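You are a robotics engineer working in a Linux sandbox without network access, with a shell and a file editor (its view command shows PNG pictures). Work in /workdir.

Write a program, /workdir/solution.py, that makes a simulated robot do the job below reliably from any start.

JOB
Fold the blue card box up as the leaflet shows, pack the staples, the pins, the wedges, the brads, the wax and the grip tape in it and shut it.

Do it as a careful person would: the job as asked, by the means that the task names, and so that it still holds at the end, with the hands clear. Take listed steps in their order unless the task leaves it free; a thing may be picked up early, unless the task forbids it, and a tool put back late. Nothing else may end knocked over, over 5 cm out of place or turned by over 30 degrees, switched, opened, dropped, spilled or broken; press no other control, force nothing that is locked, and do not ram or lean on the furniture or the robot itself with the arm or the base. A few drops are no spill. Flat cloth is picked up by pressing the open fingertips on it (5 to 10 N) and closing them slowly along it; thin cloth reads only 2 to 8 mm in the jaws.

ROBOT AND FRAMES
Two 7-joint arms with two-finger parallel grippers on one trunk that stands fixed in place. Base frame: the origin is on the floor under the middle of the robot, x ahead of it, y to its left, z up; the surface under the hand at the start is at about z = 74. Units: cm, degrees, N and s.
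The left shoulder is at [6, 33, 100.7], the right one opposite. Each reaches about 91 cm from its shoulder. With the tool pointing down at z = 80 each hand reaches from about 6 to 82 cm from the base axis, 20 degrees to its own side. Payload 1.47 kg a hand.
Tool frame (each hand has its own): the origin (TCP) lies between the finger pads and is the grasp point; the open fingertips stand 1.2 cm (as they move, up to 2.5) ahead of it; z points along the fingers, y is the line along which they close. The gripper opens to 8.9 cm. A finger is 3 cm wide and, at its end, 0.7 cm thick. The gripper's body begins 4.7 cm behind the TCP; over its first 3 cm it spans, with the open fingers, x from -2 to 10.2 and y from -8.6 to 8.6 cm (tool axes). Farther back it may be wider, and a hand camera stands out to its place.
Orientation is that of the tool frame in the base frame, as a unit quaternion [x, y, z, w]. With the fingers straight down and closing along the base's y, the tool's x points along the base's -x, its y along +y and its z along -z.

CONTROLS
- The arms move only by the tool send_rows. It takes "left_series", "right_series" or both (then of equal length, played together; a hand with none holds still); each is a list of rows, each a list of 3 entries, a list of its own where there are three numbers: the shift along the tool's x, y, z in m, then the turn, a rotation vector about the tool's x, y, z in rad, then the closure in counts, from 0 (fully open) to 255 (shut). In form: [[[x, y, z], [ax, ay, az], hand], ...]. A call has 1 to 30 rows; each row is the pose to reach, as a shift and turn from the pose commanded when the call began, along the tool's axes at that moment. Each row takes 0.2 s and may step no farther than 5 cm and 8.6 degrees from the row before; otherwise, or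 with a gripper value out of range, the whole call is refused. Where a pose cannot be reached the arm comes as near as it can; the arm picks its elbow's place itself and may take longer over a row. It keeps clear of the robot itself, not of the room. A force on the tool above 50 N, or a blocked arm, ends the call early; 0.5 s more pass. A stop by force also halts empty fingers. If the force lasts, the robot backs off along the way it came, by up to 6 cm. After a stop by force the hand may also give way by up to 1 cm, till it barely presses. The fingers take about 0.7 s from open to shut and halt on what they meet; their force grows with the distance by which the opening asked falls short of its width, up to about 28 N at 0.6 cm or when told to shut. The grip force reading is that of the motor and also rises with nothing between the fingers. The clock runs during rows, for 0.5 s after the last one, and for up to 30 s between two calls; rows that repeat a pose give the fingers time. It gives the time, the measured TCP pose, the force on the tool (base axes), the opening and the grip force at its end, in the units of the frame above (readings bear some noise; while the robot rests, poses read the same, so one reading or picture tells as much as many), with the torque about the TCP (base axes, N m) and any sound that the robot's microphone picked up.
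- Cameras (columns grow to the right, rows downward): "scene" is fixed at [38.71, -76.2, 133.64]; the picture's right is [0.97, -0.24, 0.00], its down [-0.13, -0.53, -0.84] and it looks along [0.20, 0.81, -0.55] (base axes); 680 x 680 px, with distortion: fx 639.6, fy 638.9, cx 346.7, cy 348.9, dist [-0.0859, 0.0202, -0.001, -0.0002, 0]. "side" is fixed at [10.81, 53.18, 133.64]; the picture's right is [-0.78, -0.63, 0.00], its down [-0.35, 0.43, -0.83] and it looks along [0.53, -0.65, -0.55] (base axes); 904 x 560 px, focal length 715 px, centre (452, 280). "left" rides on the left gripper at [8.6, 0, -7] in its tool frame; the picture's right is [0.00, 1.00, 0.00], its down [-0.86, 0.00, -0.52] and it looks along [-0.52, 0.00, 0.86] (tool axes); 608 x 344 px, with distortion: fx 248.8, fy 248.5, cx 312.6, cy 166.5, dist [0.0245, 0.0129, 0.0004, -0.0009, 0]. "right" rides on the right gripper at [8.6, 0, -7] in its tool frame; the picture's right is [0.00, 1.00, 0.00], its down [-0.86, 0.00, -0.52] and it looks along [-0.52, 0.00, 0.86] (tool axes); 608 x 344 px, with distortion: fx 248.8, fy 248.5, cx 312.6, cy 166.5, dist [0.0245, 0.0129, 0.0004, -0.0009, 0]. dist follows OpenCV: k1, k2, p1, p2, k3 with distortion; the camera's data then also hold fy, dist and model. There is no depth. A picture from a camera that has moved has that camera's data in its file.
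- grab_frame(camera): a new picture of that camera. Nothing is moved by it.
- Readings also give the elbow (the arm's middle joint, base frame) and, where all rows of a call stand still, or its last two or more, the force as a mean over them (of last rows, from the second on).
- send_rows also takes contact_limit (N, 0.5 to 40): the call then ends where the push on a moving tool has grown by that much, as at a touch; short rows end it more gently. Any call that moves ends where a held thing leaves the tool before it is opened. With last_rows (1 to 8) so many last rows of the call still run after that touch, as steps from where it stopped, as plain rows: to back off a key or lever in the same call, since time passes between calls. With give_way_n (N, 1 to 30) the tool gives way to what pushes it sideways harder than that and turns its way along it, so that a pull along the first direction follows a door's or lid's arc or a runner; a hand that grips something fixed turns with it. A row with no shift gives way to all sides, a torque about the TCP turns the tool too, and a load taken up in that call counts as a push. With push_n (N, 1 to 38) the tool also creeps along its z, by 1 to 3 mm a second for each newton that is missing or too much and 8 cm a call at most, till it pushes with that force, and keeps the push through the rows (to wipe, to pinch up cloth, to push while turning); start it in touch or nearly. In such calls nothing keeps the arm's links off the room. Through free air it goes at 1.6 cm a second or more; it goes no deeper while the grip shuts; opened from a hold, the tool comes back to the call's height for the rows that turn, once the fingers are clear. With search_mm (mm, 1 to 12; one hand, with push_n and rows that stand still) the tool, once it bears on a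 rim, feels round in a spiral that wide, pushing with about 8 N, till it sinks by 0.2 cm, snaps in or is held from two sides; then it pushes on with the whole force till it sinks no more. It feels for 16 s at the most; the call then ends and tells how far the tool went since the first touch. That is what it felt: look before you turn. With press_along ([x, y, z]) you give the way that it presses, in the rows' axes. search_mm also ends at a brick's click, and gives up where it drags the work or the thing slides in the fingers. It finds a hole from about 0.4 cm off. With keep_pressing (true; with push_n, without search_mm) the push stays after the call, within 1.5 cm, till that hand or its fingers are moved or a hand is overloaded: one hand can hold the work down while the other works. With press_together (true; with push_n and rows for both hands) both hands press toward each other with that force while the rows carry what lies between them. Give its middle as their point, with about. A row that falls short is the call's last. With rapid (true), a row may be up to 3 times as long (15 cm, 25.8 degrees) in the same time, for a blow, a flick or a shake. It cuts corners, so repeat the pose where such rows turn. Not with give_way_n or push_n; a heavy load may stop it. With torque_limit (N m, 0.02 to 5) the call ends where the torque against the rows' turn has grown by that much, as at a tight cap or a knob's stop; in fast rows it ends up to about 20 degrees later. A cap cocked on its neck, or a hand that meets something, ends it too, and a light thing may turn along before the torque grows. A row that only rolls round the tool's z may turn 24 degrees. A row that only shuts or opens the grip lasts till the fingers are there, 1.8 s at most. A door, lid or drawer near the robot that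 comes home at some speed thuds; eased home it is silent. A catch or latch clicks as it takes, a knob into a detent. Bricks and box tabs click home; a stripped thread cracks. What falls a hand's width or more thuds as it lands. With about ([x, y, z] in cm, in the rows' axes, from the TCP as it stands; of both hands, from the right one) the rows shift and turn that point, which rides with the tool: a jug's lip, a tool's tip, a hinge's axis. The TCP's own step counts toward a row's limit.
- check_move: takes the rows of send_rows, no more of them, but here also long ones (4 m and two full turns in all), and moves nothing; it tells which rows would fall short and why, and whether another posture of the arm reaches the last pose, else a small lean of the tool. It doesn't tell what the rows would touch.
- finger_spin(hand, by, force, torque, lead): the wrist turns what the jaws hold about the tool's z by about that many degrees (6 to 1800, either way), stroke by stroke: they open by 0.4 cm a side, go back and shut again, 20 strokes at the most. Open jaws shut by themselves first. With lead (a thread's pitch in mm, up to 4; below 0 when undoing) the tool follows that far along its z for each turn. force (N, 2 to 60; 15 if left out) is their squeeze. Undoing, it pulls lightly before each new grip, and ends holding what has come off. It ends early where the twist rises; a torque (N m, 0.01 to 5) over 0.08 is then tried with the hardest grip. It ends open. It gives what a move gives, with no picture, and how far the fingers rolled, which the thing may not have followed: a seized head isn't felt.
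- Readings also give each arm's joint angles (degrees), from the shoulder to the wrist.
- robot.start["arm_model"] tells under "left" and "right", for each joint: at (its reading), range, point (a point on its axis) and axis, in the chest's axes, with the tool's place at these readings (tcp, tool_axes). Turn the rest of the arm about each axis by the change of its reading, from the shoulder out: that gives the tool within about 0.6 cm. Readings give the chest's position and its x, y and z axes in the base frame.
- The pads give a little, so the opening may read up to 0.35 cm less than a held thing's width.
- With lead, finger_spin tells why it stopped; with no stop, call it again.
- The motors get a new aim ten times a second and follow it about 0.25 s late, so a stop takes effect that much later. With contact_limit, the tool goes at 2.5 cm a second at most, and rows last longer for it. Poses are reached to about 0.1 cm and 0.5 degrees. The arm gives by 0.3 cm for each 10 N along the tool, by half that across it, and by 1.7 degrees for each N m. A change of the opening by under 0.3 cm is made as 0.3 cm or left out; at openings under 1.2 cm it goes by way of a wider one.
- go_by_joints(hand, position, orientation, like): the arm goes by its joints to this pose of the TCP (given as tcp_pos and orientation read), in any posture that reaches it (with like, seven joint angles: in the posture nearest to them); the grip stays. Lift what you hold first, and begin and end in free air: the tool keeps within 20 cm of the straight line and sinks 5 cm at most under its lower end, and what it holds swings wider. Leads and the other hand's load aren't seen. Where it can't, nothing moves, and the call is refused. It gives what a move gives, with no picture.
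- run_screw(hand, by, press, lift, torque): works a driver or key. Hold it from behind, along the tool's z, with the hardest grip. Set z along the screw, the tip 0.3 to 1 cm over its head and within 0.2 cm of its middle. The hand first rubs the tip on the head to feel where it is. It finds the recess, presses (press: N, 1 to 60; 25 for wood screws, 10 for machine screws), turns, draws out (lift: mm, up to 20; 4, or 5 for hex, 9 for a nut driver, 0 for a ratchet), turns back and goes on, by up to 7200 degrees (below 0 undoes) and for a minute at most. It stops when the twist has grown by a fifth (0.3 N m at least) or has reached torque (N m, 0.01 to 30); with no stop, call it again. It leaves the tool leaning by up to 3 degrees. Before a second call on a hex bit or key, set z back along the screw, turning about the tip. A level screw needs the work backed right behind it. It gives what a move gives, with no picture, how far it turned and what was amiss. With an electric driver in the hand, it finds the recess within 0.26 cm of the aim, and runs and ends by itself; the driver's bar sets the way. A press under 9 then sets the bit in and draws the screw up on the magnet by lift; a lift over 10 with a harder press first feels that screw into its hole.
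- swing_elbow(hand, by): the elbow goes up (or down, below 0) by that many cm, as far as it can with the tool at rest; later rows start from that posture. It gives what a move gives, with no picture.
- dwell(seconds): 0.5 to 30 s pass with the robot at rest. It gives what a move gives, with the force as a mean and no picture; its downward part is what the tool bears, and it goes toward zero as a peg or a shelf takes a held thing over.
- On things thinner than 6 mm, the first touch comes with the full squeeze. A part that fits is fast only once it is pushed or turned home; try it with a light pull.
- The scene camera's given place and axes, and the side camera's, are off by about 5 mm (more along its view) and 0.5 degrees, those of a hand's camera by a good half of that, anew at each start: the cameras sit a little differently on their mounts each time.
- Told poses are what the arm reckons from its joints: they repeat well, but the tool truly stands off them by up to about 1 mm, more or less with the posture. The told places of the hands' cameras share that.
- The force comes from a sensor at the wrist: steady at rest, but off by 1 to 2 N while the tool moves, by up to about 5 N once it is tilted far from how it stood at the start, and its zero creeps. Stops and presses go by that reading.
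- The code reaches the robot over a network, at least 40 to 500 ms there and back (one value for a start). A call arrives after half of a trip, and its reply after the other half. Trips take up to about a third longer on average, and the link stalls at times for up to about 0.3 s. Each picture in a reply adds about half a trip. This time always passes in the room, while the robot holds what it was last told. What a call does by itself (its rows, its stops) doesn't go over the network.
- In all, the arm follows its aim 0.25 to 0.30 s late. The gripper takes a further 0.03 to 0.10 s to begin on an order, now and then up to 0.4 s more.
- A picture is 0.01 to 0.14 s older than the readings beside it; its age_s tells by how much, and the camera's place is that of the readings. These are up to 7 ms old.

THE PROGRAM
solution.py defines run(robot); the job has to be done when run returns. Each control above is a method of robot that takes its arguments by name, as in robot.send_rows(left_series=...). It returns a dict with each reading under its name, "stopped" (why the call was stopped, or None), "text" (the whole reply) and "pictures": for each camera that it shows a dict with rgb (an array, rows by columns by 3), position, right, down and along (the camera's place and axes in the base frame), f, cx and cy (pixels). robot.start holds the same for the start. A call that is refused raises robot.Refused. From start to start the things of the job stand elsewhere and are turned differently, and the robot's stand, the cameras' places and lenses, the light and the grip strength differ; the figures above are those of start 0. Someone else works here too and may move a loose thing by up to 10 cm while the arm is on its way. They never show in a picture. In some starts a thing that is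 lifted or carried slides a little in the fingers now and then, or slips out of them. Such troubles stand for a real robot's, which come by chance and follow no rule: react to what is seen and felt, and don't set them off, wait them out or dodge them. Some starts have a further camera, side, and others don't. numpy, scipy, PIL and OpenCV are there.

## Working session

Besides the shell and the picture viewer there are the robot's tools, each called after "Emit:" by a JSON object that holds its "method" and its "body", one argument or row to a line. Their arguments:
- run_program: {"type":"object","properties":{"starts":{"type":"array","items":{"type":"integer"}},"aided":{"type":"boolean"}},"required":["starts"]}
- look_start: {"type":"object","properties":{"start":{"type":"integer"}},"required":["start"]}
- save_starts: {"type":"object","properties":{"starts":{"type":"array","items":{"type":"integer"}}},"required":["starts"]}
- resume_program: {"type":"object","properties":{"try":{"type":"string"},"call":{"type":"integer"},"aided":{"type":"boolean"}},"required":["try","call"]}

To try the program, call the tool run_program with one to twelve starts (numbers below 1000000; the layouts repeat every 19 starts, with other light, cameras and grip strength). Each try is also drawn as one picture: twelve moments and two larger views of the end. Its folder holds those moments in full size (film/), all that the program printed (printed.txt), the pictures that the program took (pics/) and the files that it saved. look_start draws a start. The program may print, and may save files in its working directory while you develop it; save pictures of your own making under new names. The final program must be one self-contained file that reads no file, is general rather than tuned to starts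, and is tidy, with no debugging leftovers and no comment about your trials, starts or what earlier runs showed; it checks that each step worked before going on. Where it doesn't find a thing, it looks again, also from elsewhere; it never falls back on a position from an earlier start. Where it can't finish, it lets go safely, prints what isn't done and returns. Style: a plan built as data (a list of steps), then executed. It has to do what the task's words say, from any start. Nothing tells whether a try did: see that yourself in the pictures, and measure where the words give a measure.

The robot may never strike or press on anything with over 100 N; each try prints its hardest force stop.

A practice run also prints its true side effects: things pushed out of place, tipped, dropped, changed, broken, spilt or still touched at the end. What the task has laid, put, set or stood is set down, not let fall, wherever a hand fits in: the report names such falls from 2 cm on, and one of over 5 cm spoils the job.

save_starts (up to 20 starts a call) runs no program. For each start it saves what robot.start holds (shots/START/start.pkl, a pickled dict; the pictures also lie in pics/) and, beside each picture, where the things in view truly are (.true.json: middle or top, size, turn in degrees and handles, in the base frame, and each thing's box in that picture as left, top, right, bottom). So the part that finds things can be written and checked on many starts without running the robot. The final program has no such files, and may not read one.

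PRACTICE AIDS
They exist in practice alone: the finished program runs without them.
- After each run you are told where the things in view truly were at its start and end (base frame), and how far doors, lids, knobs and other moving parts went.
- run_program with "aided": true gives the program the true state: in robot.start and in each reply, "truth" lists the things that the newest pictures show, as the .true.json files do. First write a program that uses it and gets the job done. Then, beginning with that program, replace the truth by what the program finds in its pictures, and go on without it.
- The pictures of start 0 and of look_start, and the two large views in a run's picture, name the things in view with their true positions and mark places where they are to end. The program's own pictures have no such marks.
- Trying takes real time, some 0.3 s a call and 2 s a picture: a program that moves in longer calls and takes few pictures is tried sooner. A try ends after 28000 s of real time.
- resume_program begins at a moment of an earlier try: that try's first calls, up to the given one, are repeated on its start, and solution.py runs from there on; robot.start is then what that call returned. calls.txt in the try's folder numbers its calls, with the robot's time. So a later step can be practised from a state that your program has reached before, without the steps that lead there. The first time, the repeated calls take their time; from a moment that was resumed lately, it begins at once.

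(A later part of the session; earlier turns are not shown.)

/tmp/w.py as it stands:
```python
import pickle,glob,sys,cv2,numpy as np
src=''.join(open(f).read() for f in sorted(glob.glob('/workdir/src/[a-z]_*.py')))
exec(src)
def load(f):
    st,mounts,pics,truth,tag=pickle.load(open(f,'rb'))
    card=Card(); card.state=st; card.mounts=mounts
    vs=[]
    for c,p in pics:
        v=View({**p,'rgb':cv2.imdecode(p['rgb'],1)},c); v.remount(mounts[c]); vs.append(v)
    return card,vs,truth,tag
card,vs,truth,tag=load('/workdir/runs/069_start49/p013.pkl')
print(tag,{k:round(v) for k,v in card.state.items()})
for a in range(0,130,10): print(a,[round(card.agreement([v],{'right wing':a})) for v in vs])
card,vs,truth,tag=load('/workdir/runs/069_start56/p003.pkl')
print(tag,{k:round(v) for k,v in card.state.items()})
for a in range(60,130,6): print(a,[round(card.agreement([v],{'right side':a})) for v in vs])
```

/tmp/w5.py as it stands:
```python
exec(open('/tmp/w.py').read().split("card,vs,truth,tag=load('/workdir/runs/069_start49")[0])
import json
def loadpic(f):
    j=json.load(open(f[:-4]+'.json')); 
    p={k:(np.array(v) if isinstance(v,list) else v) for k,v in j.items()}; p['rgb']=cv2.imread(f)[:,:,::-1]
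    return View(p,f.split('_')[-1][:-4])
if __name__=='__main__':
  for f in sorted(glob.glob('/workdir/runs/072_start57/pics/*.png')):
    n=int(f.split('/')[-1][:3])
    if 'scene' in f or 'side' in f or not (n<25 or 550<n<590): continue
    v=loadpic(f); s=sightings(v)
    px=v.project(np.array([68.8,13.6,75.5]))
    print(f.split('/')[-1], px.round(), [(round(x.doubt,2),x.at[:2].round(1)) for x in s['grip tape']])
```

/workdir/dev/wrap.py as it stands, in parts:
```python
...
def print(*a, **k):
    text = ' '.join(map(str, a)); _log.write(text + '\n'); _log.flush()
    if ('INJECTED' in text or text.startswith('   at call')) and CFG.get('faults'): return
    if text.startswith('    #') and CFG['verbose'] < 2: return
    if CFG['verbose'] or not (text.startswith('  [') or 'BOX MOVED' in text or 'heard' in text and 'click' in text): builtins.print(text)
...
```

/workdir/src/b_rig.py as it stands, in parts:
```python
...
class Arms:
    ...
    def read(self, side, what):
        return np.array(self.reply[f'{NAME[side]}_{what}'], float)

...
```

View /tmp/m.png

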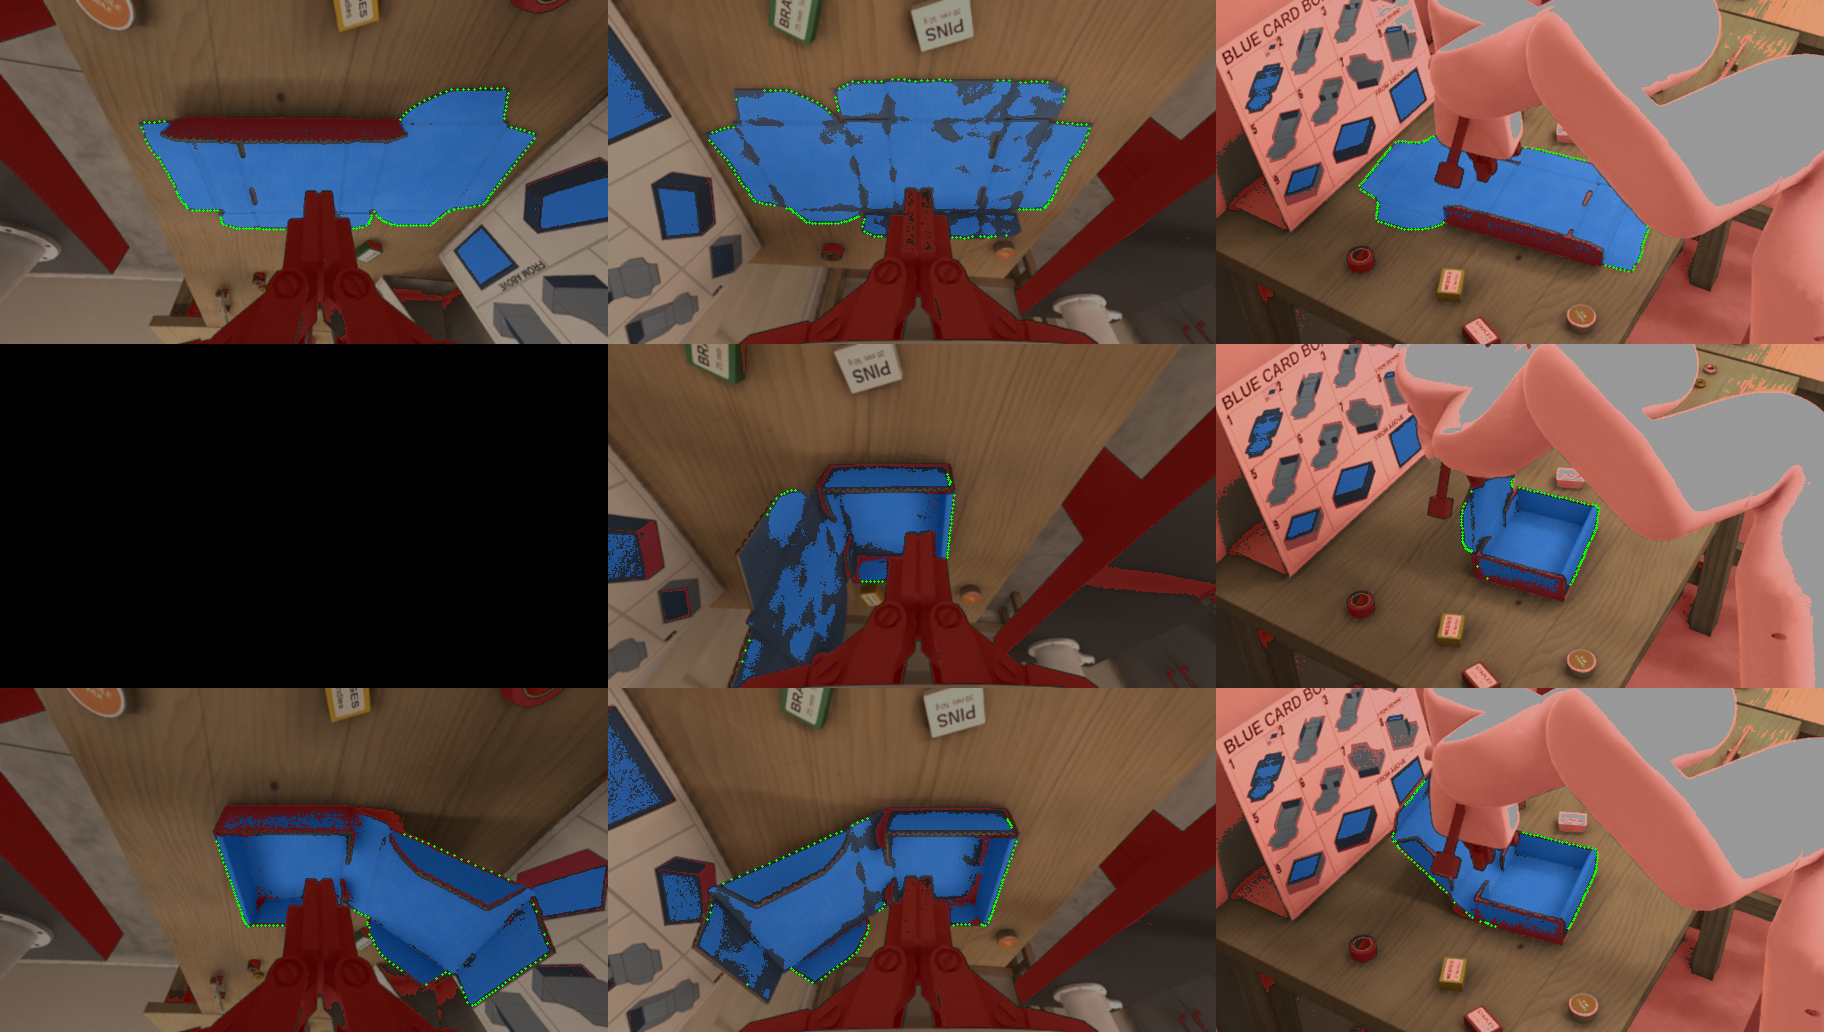

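```bash
cd /workdir; cat > /tmp/w8.py <<'E'
exec(open('/tmp/w5.py').read().replace("__name__=='__main__'","0"))
def woodof(v):
    lg=np.log(cv2.GaussianBlur(v.rgb,(0,0),0.7)+10); red,green,blue=np.moveaxis(lg,2,0); warmth=red-blue
    wood=(warmth>0.15)&(np.abs(red-green-0.4*warmth)<0.15)&(warmth<1.1)&~v.dark
    wood&=warmth>np.percentile(warmth[wood],80)-0.2
    return np.median((red-green)[wood]),np.median((green-blue)[wood]),np.exp(np.median(green[wood]))-10,wood.mean()
rows=[]
for d in sorted(glob.glob('/workdir/runs/06[289]_*')+glob.glob('/workdir/runs/072*')+glob.glob('/workdir/runs/059*')):
    o=d[-12:]
    for cam in ('left','right','scene'):
        a=np.array([woodof(loadpic(f)) for f in sorted(glob.glob(f'{d}/pics/*_{cam}.png'))[::5]])
        m=np.median(a,0); w=a[:,0]+a[:,1]; rows.append([*m,w.min()-np.median(w),w.max()-np.median(w),a[:,3].min(),a[:,2].min(),a[:,2].max()])
rows=np.array(rows); np.set_printoptions(precision=2,suppress=True,linewidth=150)
print('r-g g-b green share dmin dmax minshare gmin gmax')
for k,cam in enumerate(('left','right','scene')): print(cam,len(rows)//3); print(np.percentile(rows[k::3],[0,10,50,90,100],axis=0))
E
python3 /tmp/w8.py
```

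```text
r-g g-b green share dmin dmax minshare gmin gmax
left 41
[[  0.1    0.18 116.44   0.34  -0.06   0.01   0.05  79.26 126.08]
 [  0.12   0.2  119.36   0.37  -0.05   0.02   0.06  92.02 137.38]
 [  0.15   0.26 133.74   0.4   -0.01   0.03   0.21 101.4  147.92]
 [  0.2    0.3  145.82   0.44  -0.01   0.04   0.27 116.93 161.23]
 [  0.26   0.35 152.66   0.46  -0.     0.06   0.3  129.88 180.44]]
right 41
[[  0.09   0.16 104.28   0.33  -0.03   0.     0.04  93.82 121.85]
 [  0.13   0.21 118.33   0.37  -0.03   0.     0.05 101.15 128.24]
 [  0.16   0.27 135.1    0.42  -0.02   0.01   0.07 117.27 153.46]
 [  0.2    0.32 147.7    0.44  -0.01   0.02   0.1  127.5  176.33]
 [  0.3    0.37 163.89   0.45  -0.     0.04   0.12 134.89 183.56]]
scene 41
[[  0.09   0.16  93.81   0.12  -0.3    0.     0.1   86.97 101.41]
 [  0.13   0.21 100.36   0.14  -0.01   0.     0.12  90.98 112.68]
 [  0.16   0.27 114.92   0.25  -0.     0.     0.2  106.91 122.53]
 [  0.23   0.32 126.88   0.29  -0.     0.01   0.26 120.75 137.19]
 [  0.26   0.35 133.96   0.34  -0.     0.01   0.32 126.19 144.26]]
```

```bash
cd /workdir; ls; wc -l src/*.py; cat src/a_base.py src/b_rig.py
```

```text
__pycache__
dev
pics
runs
shots
solution.py
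src
start0
   69 src/a_base.py
  214 src/b_rig.py
  207 src/c_card.py
   91 src/d_things.py
  209 src/e_job.py
  322 src/f_fold.py
  280 src/g_pack.py
 1392 total
"""Fold the blue card box as its leaflet shows, pack six things in it and shut it.

Lengths are in cm, angles in degrees, forces in N.  Most places are given in the box's frame:
the origin is on the table under the middle of its floor, u points to the lid, v to the left
and w up.  A side is 1 (left) or -1 (right), for the hands as for the flaps.
"""
import math
import re
from collections import namedtuple

import cv2
import numpy as np
from scipy.ndimage import map_coordinates
from scipy.spatial.transform import Rotation

TABLE = 74.0
LEFT, RIGHT = 1, -1
NAME = {LEFT: 'left', RIGHT: 'right'}
X, Y, Z = np.eye(3)


class Failed(Exception):
    """A step did not go as it should."""


# ---------------------------------------------------------------------------- geometry

def unit(vector):
    return vector / np.linalg.norm(vector, axis=-1, keepdims=True)


def cos_sin(angle):
    return math.cos(math.radians(angle)), math.sin(math.radians(angle))


def rot(axis, angle):
    c, s = cos_sin(angle)
    x, y, z = axis
    return c * np.eye(3) + s * np.array([[0, -z, y], [z, 0, -x], [-y, x, 0]]) + (1 - c) * np.outer(axis, axis)


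def rotvec(matrix):
    return Rotation.from_matrix(matrix).as_rotvec()


def from_rotvec(vector):
    return Rotation.from_rotvec(vector).as_matrix()


def lean(turn, du=0, dv=0):
    """The tool orientation `turn` with the wrist leant toward +u and +v by these angles."""
    return rot(Y, du) @ rot(X, -dv) @ turn


# The tool pointing down, named after where its camera stands.
NEAR = np.diag([-1.0, 1.0, -1.0])
FAR = rot(Z, 180) @ NEAR
OUT = {side: rot(Z, -90 * side) @ NEAR for side in NAME}


def swing_and_yaw(turn):
    """Splits a tool orientation into a lean (rotation vector) and a yaw from NEAR."""
    axis = np.cross(-Z, turn[:, 2])
    size = np.linalg.norm(axis)
    swing = axis * math.atan2(size, -turn[2, 2]) / max(size, 1e-9)
    upright = from_rotvec(swing).T @ turn @ NEAR
    return swing, math.degrees(math.atan2(upright[1, 0], upright[0, 0]))


# ---------------------------------------------------------------------------- the arms

# A pose to pass through.  `at` is a point of the fingertips: on the gripping face of `finger`
# (+1 or -1 along the tool's y; 0 is between the two), `edge` cm across it along the tool's x.
Key = namedtuple('Key', 'at turn width finger edge', defaults=(0.0, 0, 0.0))

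WIDTHS = (0, 0.6, 1.2, 1.87, 2.6, 3.69, 4.68, 5.8, 6.81, 7.88, 8.89)
COUNTS = (255, 238, 220, 200, 180, 150, 120, 90, 60, 30, 0)


def fingertip(width, finger=0, edge=0.0):
    """A fingertip point in the tool's frame; the fingers move forward as they close."""
    return np.array([edge, finger * width / 2, math.sqrt(5.5 ** 2 - (width / 2 - 0.9) ** 2) - 3.0])


class Arms:
    """Moves the two hands along keys given in a frame that lies on the table."""

    def __init__(self, robot):
        self.robot = robot
        self.reply, self.sounds = robot.start, ''
        self.load = {}  # The width of the thing that a hand carries.
        self.origin, self.axes = np.array([45.0, 0.0, TABLE]), np.eye(3)
        self.aim = {side: (*self.pose(side), self.width(side)) for side in NAME}
        self.shoulder = {side: np.array(robot.start['chest position']) + [6, 33 * side, 0] for side in NAME}

    def read(self, side, what):
        return np.array(self.reply[f'{NAME[side]}_{what}'], float)

    def pose(self, side):
        return self.read(side, 'tcp_pos'), Rotation.from_quat(self.read(side, 'orientation')).as_matrix()

    def width(self, side):
        return float(self.read(side, 'gripper_width'))

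    def pinching(self, side):
        return self.aim[side][2] < 0.5 and self.width(side) > 0.2

    def force(self, side):
        steady = f'{NAME[side]}_mean force' in self.reply
        return self.read(side, 'mean force' if steady else 'contact_force') @ self.axes

    def local(self, point):
        return (point - self.origin) @ self.axes

    def tip(self, side, finger=0, edge=0.0):
        """Where the fingertips are measured to be."""
        place, turn = self.pose(side)
        return self.local(place + turn @ fingertip(self.width(side), finger, edge))

    def key(self, side, finger=0, edge=0.0):
        """The key that the hand was last told."""
        place, turn, width = self.aim[side]
        return Key(self.local(place + turn @ fingertip(width, finger, edge)), self.axes.T @ turn, width, finger, edge)

    def tool(self, key):
        turn = self.axes @ key.turn
        return self.origin + self.axes @ key.at - turn @ fingertip(*key[2:]), turn, key.width

    def wrist(self, key):
        place, turn, _ = self.tool(key)
        return place - 24.7 * turn[:, 2]

    def spare_reach(self, side, key):
        """How far the arm is from being stretched at this key."""
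        x, y, z = (self.shoulder[side] - self.wrist(key)) @ self.axes @ key.turn
        return 64.9 - math.hypot(math.hypot(x, y) - 7.6, z)

    def spare_room(self, side, key):
        """How far the wrist is from the other arm's shoulder at this key."""
        x, y, _ = self.wrist(key) - self.shoulder[-side]
        return math.hypot(x - 3, y - 6 * side) - 13

    def within_reach(self, side, key):
        """The key, with the wrist leant toward its own shoulder as far as that is needed to reach it."""
        axis = unit(np.cross(self.local(self.shoulder[side]) - key.at, key.turn[:, 2]))
        for angle in range(36):
            leant = key._replace(turn=rot(axis, angle) @ key.turn)
            if min(self.spare_reach(side, leant), self.spare_room(side, leant)) > 1:
                return leant
        raise Failed(f'the {NAME[side]} arm does not reach far enough')

    def bearing(self, side, key):
        """The direction from the shoulder to the wrist at this key."""
        x, y, _ = self.wrist(key) - self.shoulder[side]
        return math.degrees(math.atan2(y, x))

    def wrist_roll(self, side, key):
        """The last joint's angle at this key, roughly; it ends near 175 either way."""
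        return (swing_and_yaw(self.axes @ key.turn)[1] - self.bearing(side, key)) % 360 - 180

    def ease(self, side, key):
        """How far the arm is at this key from being stretched, doubled up or twisted to its end, in cm or so."""
        spare = self.spare_reach(side, key)
        return min(spare, (54 - spare) / 3, (195 - abs(self.wrist_roll(side, key))) / 5)

    def share_out(self, first, second, liked=None):
        """The hand for the key that `first` gives for a side, while the other hand takes that of `second`."""
        ease = {s: min(self.ease(s, first(s)), self.ease(-s, second(-s))) for s in NAME}
        return liked if liked and ease[liked] > 4 else max(NAME, key=ease.get)

    def leg(self, side, start, end, step, turn):
        """Tool poses from one key to the next; a wide turn goes the way that the wrist can."""
        (swing0, yaw0), (swing1, yaw1) = swing_and_yaw(start.turn), swing_and_yaw(end.turn)
        roll = (yaw1 - yaw0 + 180) % 360 - 180
        if abs(roll) > 20:
            roll += 360 * round((self.wrist_roll(side, end) - self.wrist_roll(side, start) - roll) / 360)

        def between(t):
            return self.tool(end._replace(
                at=start.at + t * (np.array(end.at) - start.at), width=start.width + t * (end.width - start.width),
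                turn=from_rotvec(swing0 + t * (swing1 - swing0)) @ rot(Z, yaw0 + t * roll) @ NEAR))

        (place0, turn0, _), (place1, turn1, _) = between(0.45), between(0.55)
        way = max(np.linalg.norm(end.at - start.at), 10 * np.linalg.norm(place1 - place0))
        count = math.ceil(max(1, way / step, 10 * math.degrees(np.linalg.norm(rotvec(turn0.T @ turn1))) / turn))
        return [between((k + 1) / count) for k in range(count)]

    def move(self, goals, step=1.0, turn=7.5, rest=0, **limits):
        """Takes each hand of `goals` through its keys, `step` cm a row at most, then rests some rows."""
        paths = {}
        for side, keys in goals.items():
            paths[side], (place, turned, width) = [], self.aim[side]
            for key in [keys] if isinstance(keys, Key) else keys:
                at = self.local(place + turned @ fingertip(width, key.finger, key.edge))
                start = Key(at, self.axes.T @ turned, width, *key[3:])
                paths[side] += self.leg(side, start, self.within_reach(side, key), step, turn)
                place, turned, width = paths[side][-1]
        length = max(map(len, paths.values())) + rest
        return self.play({side: path + path[-1:] * (length - len(path)) for side, path in paths.items()}, limits)

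    def travel(self, goals, rest=0):
        self.move(goals, step=3.5, rest=rest)

    def play(self, paths, limits):
        """Sends the paths as rows.  Tells whether a touch ended them early."""
        done, length = 0, len(next(iter(paths.values())))
        while done < length:
            series = {}
            for side, path in paths.items():
                place, turn, _ = self.aim[side]
                series[f'{NAME[side]}_series'] = [
                    [((p - place) @ turn / 100).tolist(), rotvec(turn.T @ r).tolist(), round(np.interp(w, WIDTHS, COUNTS))]
                    for p, r, w in path[done:done + 30]]
            self.reply = self.robot.send_rows(**series, **limits)
            self.sounds += str(self.reply.get('heard', ''))
            stop = self.reply['stopped'] or next((key for key in self.reply if 'out of reach' in key), '')
            if not stop:
                done = min(done + 30, length)
                self.aim.update({side: path[done - 1] for side, path in paths.items()})
                continue
            row = re.search(r'row (\d+)', stop)
            done += int(row.group(1)) - 1 if row else 0
            wanted = dict(self.aim)
            wanted.update({side: path[done] for side, path in paths.items()})
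            for side in NAME if 'measured one' in stop else paths:
                self.aim[side] = (*self.pose(side), wanted[side][2])
            if 'left the tool' in stop:
                self.check_load()
                self.move({side: Key(self.local(p + r @ fingertip(w)), self.axes.T @ r, w) for side, (p, r, w) in wanted.items()})
                done += 1
            elif limits and self.reply['stopped'] and 'measured one' not in stop:
                return True
            else:
                raise Failed(stop)
        self.check_load()
        return False

    def check_load(self):
        if any(self.width(side) < width - 0.35 for side, width in self.load.items()):
            self.load = {}
            raise Failed('it has slipped out of the fingers')

    def shift(self, side, by, **how):
        key = self.key(side)
        return self.move({side: key._replace(at=key.at + by)}, **how)

    def press(self, side, force, reach, way=-Z):
        """Moves a hand that way, `reach` cm at most, until it pushes with `force`.  Tells whether it does."""
        free = self.force(side)
        while True:
            missing = force - (free - self.force(side)) @ way
            if missing < 0.15 * force or reach < 0.02:
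                return missing < 0.5 * force
            by = min(reach, max(0.15, missing / 26))
            self.shift(side, by * way, step=0.3, rest=3)
            reach -= by

    def grip(self, side, width, rest=4):
        """Sets the opening with the fingertips kept in place, and returns what it then reads."""
        self.move({side: self.key(side)._replace(width=width)}, step=0.5, rest=rest)
        return self.width(side)

    def wound(self, side):
        """Whether the upper arm's joints have crept far round against each other."""
        first, _, third, *_ = self.read(side, 'joint angles')
        return abs(first + side * self.bearing(side, self.key(side)) - third) > 110

    def unwind(self, side, key):
        """Goes to a key in free air, if it can by the joints, which brings the elbow up again."""
        place, turn, width = self.tool(self.within_reach(side, key._replace(width=self.aim[side][2])))
        posture = [-side * self.bearing(side, key), 0, 0, 125, 0, 50, side * self.wrist_roll(side, key)]
        while True:
            try:
                self.reply = self.robot.go_by_joints(hand=NAME[side], position=place.tolist(), like=posture,
                                                     orientation=Rotation.from_matrix(turn).as_quat().tolist())
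            except self.robot.Refused:
                return self.travel({side: key})
            stop = self.reply['stopped']
            self.aim[side] = (*self.pose(side), width) if stop else (place, turn, width)
            if not stop:
                return
            if 'left the tool' not in stop:
                raise Failed(stop)
```

```bash
cd /workdir; cat src/c_card.py src/d_things.py
```

```text
# ---------------------------------------------------------------------------- pictures

class View:
    """One picture.  `mount` corrects its camera's place (cm) and turn (degrees), in the camera's axes."""

    def __init__(self, picture, camera):
        self.camera, self.picture = camera, picture
        self.rgb = np.asarray(picture['rgb'], np.float32)
        red, _, blue = np.moveaxis(self.rgb, 2, 0)
        self.blueness = blue - red
        self.dark = self.rgb.max(2) < 62
        is_blue, hue = self.blueness > 0.18 * (blue + red) + 6, self.blueness / (blue + red + 1)
        # Card may lie behind the black hands, and in the scene's picture behind the white arms.
        white = np.median(hue[is_blue & ~self.dark]) - 0.38 if np.any(is_blue & ~self.dark) else 0
        unknown = self.dark | (camera == 'scene') & (np.abs(hue - white) < 0.1)
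        self.evidence = np.where(is_blue, 1, np.where(unknown, 0, -1)).astype(np.float32)
        self.remount(np.zeros(6))

    def remount(self, mount):
        axes = np.array([self.picture[name] for name in ('right', 'down', 'along')]).T
        self.eye = self.picture['position'] + axes @ mount[:3]
        self.axes = axes @ from_rotvec(np.radians(mount[3:]))

    def project(self, points):
        """Pixels of points of the base frame; those behind the camera come to lie far outside."""
        x, y, z = np.moveaxis((points - self.eye) @ self.axes, -1, 0)
        x, y = x / np.maximum(z, 0.5), y / np.maximum(z, 0.5)
        k1, k2, p1, p2, _ = self.picture.get('dist', np.zeros(5))
        r2 = np.minimum(x * x + y * y, 2.5)
        gain = 1 + r2 * (k1 + r2 * k2) + 2 * np.clip(p1 * y + p2 * x, -0.01, 0.01)
        return np.stack([self.picture['cx'] + self.picture['f'] * (x * gain + p2 * r2),
                         self.picture['cy'] + self.picture.get('fy', self.picture['f']) * (y * gain + p1 * r2)], -1)

    def cover(self, outlines):
        mask = np.zeros(self.dark.shape, np.uint8)
        for outline in outlines:
            cv2.fillPoly(mask, [np.round(outline * 8).astype(np.int32)], 1, shift=3)
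        return mask


def sample(image, pixels, outside=0.0):
    """The picture's values at these pixels, interpolated."""
    return map_coordinates(image, [pixels[..., 1], pixels[..., 0]], np.float32, order=1, cval=outside)


# ---------------------------------------------------------------------------- the card

def both_sides(*corners):
    return [*corners, *((u, -v) for u, v in reversed(corners))]


# The flat blank: each panel's parent, a point and the axis of its crease, and its outline.
PANELS = {
    'floor': (None, (0, 0), Y, both_sides((-6.9, 8.65), (6.9, 8.65))),
    'front wall': ('floor', (-6.9, 0), Y, both_sides((-11.7, 8.6), (-6.9, 8.6))),
    'wall top': ('front wall', (-11.7, 0), Y, both_sides((-12.33, 8.3), (-11.7, 8.3))),
    'inner wall': ('wall top', (-12.33, 0), Y, both_sides(
        (-16.8, 2.9), (-17.15, 2.9), (-17.15, 6.4), (-16.8, 6.4), (-16.8, 8.05), (-12.33, 8.05))),
    'back wall': ('floor', (6.9, 0), -Y, both_sides((6.9, 8.6), (11.7, 8.6))),
    'lid': ('back wall', (11.7, 0), -Y, both_sides((11.7, 8.15), (24.45, 8.15))),
    'tuck': ('lid', (24.45, 0), -Y, both_sides((24.45, 7.6), (28.3, 6.5))),
}
for _side, _name in NAME.items():
    for _part, _parent, _crease, _axis, _outline in (
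            ('side', 'floor', (0, 8.65), X * _side, [(-6.6, 8.65), (-6.6, 13.35), (6.6, 13.35), (6.6, 8.65)]),
            ('front ear', f'{_name} side', (-6.6, 0), Y,
             [(-6.6, 8.9), (-12.45, 8.9), (-12.45, 12.1), (-10.5, 13.15), (-6.6, 13.15)]),
            ('back ear', f'{_name} side', (6.6, 0), -Y,
             [(6.6, 8.9), (12.05, 8.9), (12.05, 12.1), (10.1, 13.15), (6.6, 13.15)]),
            ('wing', 'lid', (0, 8.15), X * _side,
             [(12.4, 8.15), (12.8, 9.5), (14.3, 10.95), (16.7, 12.1), (22.2, 12.1), (23.7, 8.15)])):
        PANELS[f'{_name} {_part}'] = (_parent, np.multiply(_crease, (1, _side)), _axis, np.multiply(_outline, (1, _side)))
CREASES = list(PANELS)[1:]


def along_outline(corners, step=0.6):
    """Points along an outline, each followed by one a little farther on."""
    corners, points = np.array(corners, float), []
    for start, end in zip(corners, np.roll(corners, -1, 0)):
        for t in np.linspace(0, 1, math.ceil(np.linalg.norm(end - start) / step), endpoint=False):
            points += [start + t * (end - start), start + t * (end - start) + 0.1 * unit(end - start)]
    return np.pad(points, ((0, 0), (0, 1)))


RIMS = {name: along_outline(panel[3]) for name, panel in PANELS.items()}


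def panel_frames(state):
    """The turn and shift that take each panel from the flat blank to the base frame."""
    frames = {'floor': (rot(Z, state['yaw']), np.array([state['x'], state['y'], TABLE + 0.15]))}
    for name in CREASES:
        parent, crease, axis, _ = PANELS[name]
        (turn, shift), fold, pivot = frames[parent], rot(axis, state[name]), np.array([*crease, 0.0])
        frames[name] = (turn @ fold, shift + turn @ (pivot - fold @ pivot))
    return frames


def outlines(frames, view):
    """The pixels of the panels' rims, on the faces that the camera sees."""
    faces = [RIMS[name] @ turn.T + shift + turn[:, 2] * math.copysign(0.15, (view.eye - shift) @ turn[:, 2])
             for name, (turn, shift) in frames.items()]
    return np.split(view.project(np.vstack(faces)), np.cumsum([len(face) for face in faces[:-1]]))


def find_edges(frames, view, reach):
    """Pairs points of the model's silhouette with the blue's edge, at most `reach` pixels across.

    Returns their numbers, their outward directions, the edge's pixels and how many were sought.
    """
    rims = outlines(frames, view)
    mask, pixels = view.cover(rims), np.vstack(rims)
    at, normal = pixels[::2], unit((pixels[1::2] - pixels[::2]) @ [[0, 1], [-1, 0]] + 1e-9)
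    normal *= np.where(sample(mask, at + 3 * normal) > 0.5, -1, 1)[:, None]
    inner, close, outer = (sample(mask, at + k * normal, 0.5) for k in (-3, 1.7, 6))
    hidden = (sample(view.evidence, at - 4 * normal) == 0) | (sample(view.evidence, at + 5 * normal) == 0)
    numbers = np.flatnonzero((inner > 0.9) & (close < 0.4) & (outer < 0.1) & ~hidden)
    at, normal, steps = at[numbers], normal[numbers], np.arange(-reach, reach + 0.1, 0.25)

    def line(image, shift):
        return sample(image, at[:, None] + (steps + shift)[:, None] * normal[:, None])

    drop = line(view.blueness, -1.2) - line(view.blueness, 1.2)
    drop *= (line(view.evidence, -2.5) > 0.5) & (line(view.evidence, 5) < -0.5)
    best = np.argmax(drop * (1 - 0.3 * (steps / reach) ** 2), 1)
    found = (drop[np.arange(len(best)), best] > 15) & (np.abs(steps[best]) < reach)
    return 2 * numbers[found], normal[found], (at + steps[best][:, None] * normal)[found], len(numbers)


class Card:
    """Where the box is and how far each crease is folded, as the pictures show it."""

    def __init__(self):
        self.state = {'x': 45.0, 'y': 0.0, 'yaw': 0.0, **dict.fromkeys(CREASES, 0.0)}
        self.mounts = {camera: np.zeros(6) for camera in (*NAME.values(), 'scene')}
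        self.locked = ()

    def search(self, views, span, swing):
        """Tries places all round the present one, and keeps the one that lies most on blue."""
        frames = panel_frames({**self.state, 'x': 0, 'y': 0, 'yaw': 0})
        points = np.vstack([(0.75 * RIMS[name] + 0.25 * RIMS[name].mean(0))[::14] @ turn.T + shift
                            for name, (turn, shift) in frames.items()])
        steps = np.arange(-span, span + 0.1, 1.2)
        places = np.array([[self.state['x'] + x, self.state['y'] + y, 0] for x in steps for y in steps])
        yaws = self.state['yaw'] + np.arange(-swing, swing + 0.1, 5)
        scores = np.array([sum(sample(view.evidence, view.project(places[:, None] + points @ rot(Z, yaw).T)).sum(1)
                               for view in views) for yaw in yaws])
        i, j = np.unravel_index(scores.argmax(), scores.shape)
        self.state.update(x=places[j, 0], y=places[j, 1], yaw=yaws[i])

    def agreement(self, views, changes):
        frames = panel_frames({**self.state, **changes})
        return sum(cv2.sumElems(view.evidence * view.cover(outlines(frames, view)))[0] for view in views)

    def scan(self, views, likely):
        """Gives creases the angles whose silhouette agrees best, starting from the `likely` and the present ones."""
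        guesses = [dict(likely), {crease: self.state[crease] for crease in likely}]
        for guess in guesses:
            for crease, start in list(guess.items()):
                guess[crease] = max(range(0, 121, 6), key=lambda angle: (
                    self.agreement(views, {**guess, crease: angle}) - 2 * abs(angle - start)))
        self.state.update(max(guesses, key=lambda guess: (
            self.agreement(views, guess) - 2 * sum(abs(guess[crease] - likely[crease]) for crease in likely))))

    def lock(self, creases):
        self.locked += creases
        self.state.update(dict.fromkeys(creases, 90))

    def loose(self):
        """The creases that have been folded and may still swing."""
        return [name for name in CREASES if self.state[name] > 3 and name not in self.locked]

    def fit(self, views, loose=(), calibrate=False):
        """Fits the place, the `loose` creases and maybe the cameras' mounts to the blue's edges.

        Returns the share of the silhouette that then lies on such an edge.
        """
        names = ['x', 'y', 'yaw', *loose]
        start = np.array([*(self.state[name] for name in names), *np.concatenate(list(self.mounts.values()))])
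        slack = np.array([3, 3, 10] + [12] * len(loose) + [0.2, 0.2, 0.5, 0.2, 0.2, 0.2] * 2 + [0.5] * 6)
        free = len(start) if calibrate else len(names)

        def apply(values):
            self.state.update(zip(names, values))
            self.mounts = dict(zip(self.mounts, values[len(names):].reshape(-1, 6)))
            for view in views:
                view.remount(self.mounts[view.camera])
            return panel_frames(self.state)

        def misses(values):
            frames = apply(values)
            return np.concatenate([((np.vstack(outlines(frames, view))[numbers] - edge) * normal).sum(1)
                                   for view, (numbers, normal, edge, _) in zip(views, pairs)])

        values = start.copy()
        for reach in (16, 12, 8, 6, 4, 3):
            frames = apply(values)
            pairs = [find_edges(frames, view, reach) for view in views]
            miss = misses(values)
            slope = np.array([(misses(values + 0.01 * d) - miss) / 0.01 for d in np.eye(len(start))[:free]]).T
            change, hold = np.zeros(free), 4 / slack[:free] ** 2
            for _ in range(8):
                weighted = slope.T / (1 + ((miss + slope @ change) / (reach / 4)) ** 2) ** 2
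                change = -np.linalg.solve(weighted @ slope + np.diag(hold), weighted @ miss + hold * (values - start)[:free])
            values[:free] += change
        return np.sum(np.abs(misses(values)) < 1.8) / max(40, sum(pair[3] for pair in pairs))


# ---------------------------------------------------------------------------- the six things

HEIGHT = 1.8
DISC = np.array([cos_sin(angle) for angle in range(0, 360, 15)])
BORDER = DISC / np.abs(DISC / (2.1, 1.4)).max(1, keepdims=True)

# Each thing shows as a `patch` of some `size`.  Along its `ring` it has a `tint`: how much redder and
# bluer than the table it is there.  The fingers grip it by its `width` and set it down at its `slot`.
Thing = namedtuple('Thing', 'patch size ring tint width slot')
THINGS = {
    'staples': Thing('white', (4.0, 2.25), BORDER, (0.55, 0.15), 3.2, (3.0, 5.1)),
    'pins': Thing('white', (4.8, 3.35), BORDER, (-0.15, 0.24), 3.2, (3.0, -5.1)),
    'wedges': Thing('white', (3.85, 2.15), BORDER, (0.0, -0.48), 3.2, (-2.4, 5.1)),
    'brads': Thing('white', (4.15, 2.5), BORDER, (-0.42, 0.03), 3.2, (-2.4, -5.1)),
    'wax': Thing('orange', (3.1, 3.1), DISC * 1.1, (0.24, -0.3), 4.0, (3.0, 0.0)),
    'grip tape': Thing('black', (4.2, 4.1), DISC * 1.7, (-0.1, 0.22), 4.0, (-2.4, 0.0)),
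}
Sighting = namedtuple('Sighting', 'doubt at yaw')


def tints(view):
    """How much redder, bluer and brighter than the table's wood each pixel is, as logarithms."""
    red, green, blue = np.moveaxis(np.log(cv2.GaussianBlur(view.rgb, (0, 0), 0.7) + 10), 2, 0)
    wood = (np.abs(red - green - 0.22) < 0.18) & (np.abs(green - blue - 0.35) < 0.23) & ~view.dark
    wood |= not wood.any()
    # In warm light the floor looks brown as well, but it stays the greyer of the two.
    wood &= green - blue > np.percentile((green - blue)[wood], 80) - 0.12
    return [value - np.median(value[wood]) for value in (red - green, blue - green, green)]


def on_level(view, pixels, height):
    """The points at this height over the table that the pixels show."""
    lens = view.picture
    matrix = np.array([[lens['f'], 0, lens['cx']], [0, lens['f'], lens['cy']], [0, 0, 1]])
    flat = cv2.undistortPoints(np.asarray(pixels, float).reshape(-1, 1, 2), matrix, lens.get('dist'))[:, 0]
    rays = np.pad(flat, ((0, 0), (0, 1)), constant_values=1) @ view.axes.T
    return view.eye + rays * (TABLE + height - view.eye[2]) / np.minimum(rays[:, 2:], -0.05)


def patches(view, mask, height):
    """The middle, size and direction of each whole patch of a mask, taken to lie at this height."""
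    mask = cv2.morphologyEx(mask.astype(np.uint8), cv2.MORPH_CLOSE, np.ones((3, 3), np.uint8))
    mask = cv2.morphologyEx(mask, cv2.MORPH_OPEN, np.ones((3, 3), np.uint8))
    for contour in cv2.findContours(mask, cv2.RETR_LIST, cv2.CHAIN_APPROX_SIMPLE)[0]:
        whole = np.all((contour > 1) & (contour < np.array(mask.shape[::-1]) - 2))
        if whole and cv2.contourArea(contour, oriented=True) < -40:
            middle, size, yaw = cv2.minAreaRect(on_level(view, contour, height)[:, :2].astype(np.float32))
            yield middle, np.sort(size)[::-1], yaw + 90 * (size[0] < size[1])


def clutter(view):
    """Where a hand's picture shows something other than the bare table or the hand's own fingers."""
    red, blue, bright = tints(view)
    fingers = cv2.dilate(np.uint8(view.dark & (np.arange(len(red)) > 185)[:, None]), np.ones((9, 9), np.uint8))
    mask = np.uint8((np.hypot(red, blue) > 0.13) | (bright < -0.6)) & (1 - fingers)
    return cv2.morphologyEx(mask, cv2.MORPH_CLOSE, np.ones((7, 7), np.uint8))


def sightings(view, level=0.0):
    """The places where a picture may show each thing, if that stands `level` cm over the table."""
    red, blue, bright = tints(view)
    grey = (np.abs(blue - 0.27) < 0.18) & (np.abs(red + 0.16) < 0.21)
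    masks = {'white': grey & (bright > 0),
             'orange': (red - blue > 0.14) & (red > -0.02) & (blue < -0.07) & (bright > -0.4),
             'black': (bright < -0.5) & (blue > 0) & (red > -0.33)}

    def doubt(thing, top, size, yaw):
        def along(image, ring):
            return sample(image, view.project(top + np.pad(ring, ((0, 0), (0, 1))) @ rot(Z, yaw).T))

        doubts = [*(size - thing.size) / 0.9,
                  *(np.median([along(red, thing.ring), along(blue, thing.ring)], 1) - thing.tint) / 0.4,
                  2.5 * along(grey & (bright > -0.7), 4 * DISC).mean()]
        if thing.patch == 'orange':  # A tin has no hole.
            doubts.append(3 * min(0, along(bright, 0.3 * DISC).mean() - along(bright, thing.ring).mean()))
        if thing.patch == 'black':  # A roll's side draws its patch out, and its core is as brown as the table.
            slant = np.linalg.norm((top - view.eye)[:2]) / (view.eye - top)[2]
            doubts[0] -= np.clip(doubts[0], 0, 2 * slant)
            doubts.append(6 * max(0, np.median(along(blue, 0.8 * DISC))))
        return np.linalg.norm(doubts)

    found = {name: [] for name in THINGS}
    for patch, mask in masks.items():
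        for middle, size, yaw in patches(view, mask, level + HEIGHT * (0.6 if patch == 'black' else 1)):
            top = np.array([*middle, TABLE + level + HEIGHT])
            least, name = min((doubt(thing, top, size, yaw), name) for name, thing in THINGS.items() if thing.patch == patch)
            if least < 1.4:
                found[name].append(Sighting(least, top, yaw))
    return found
```

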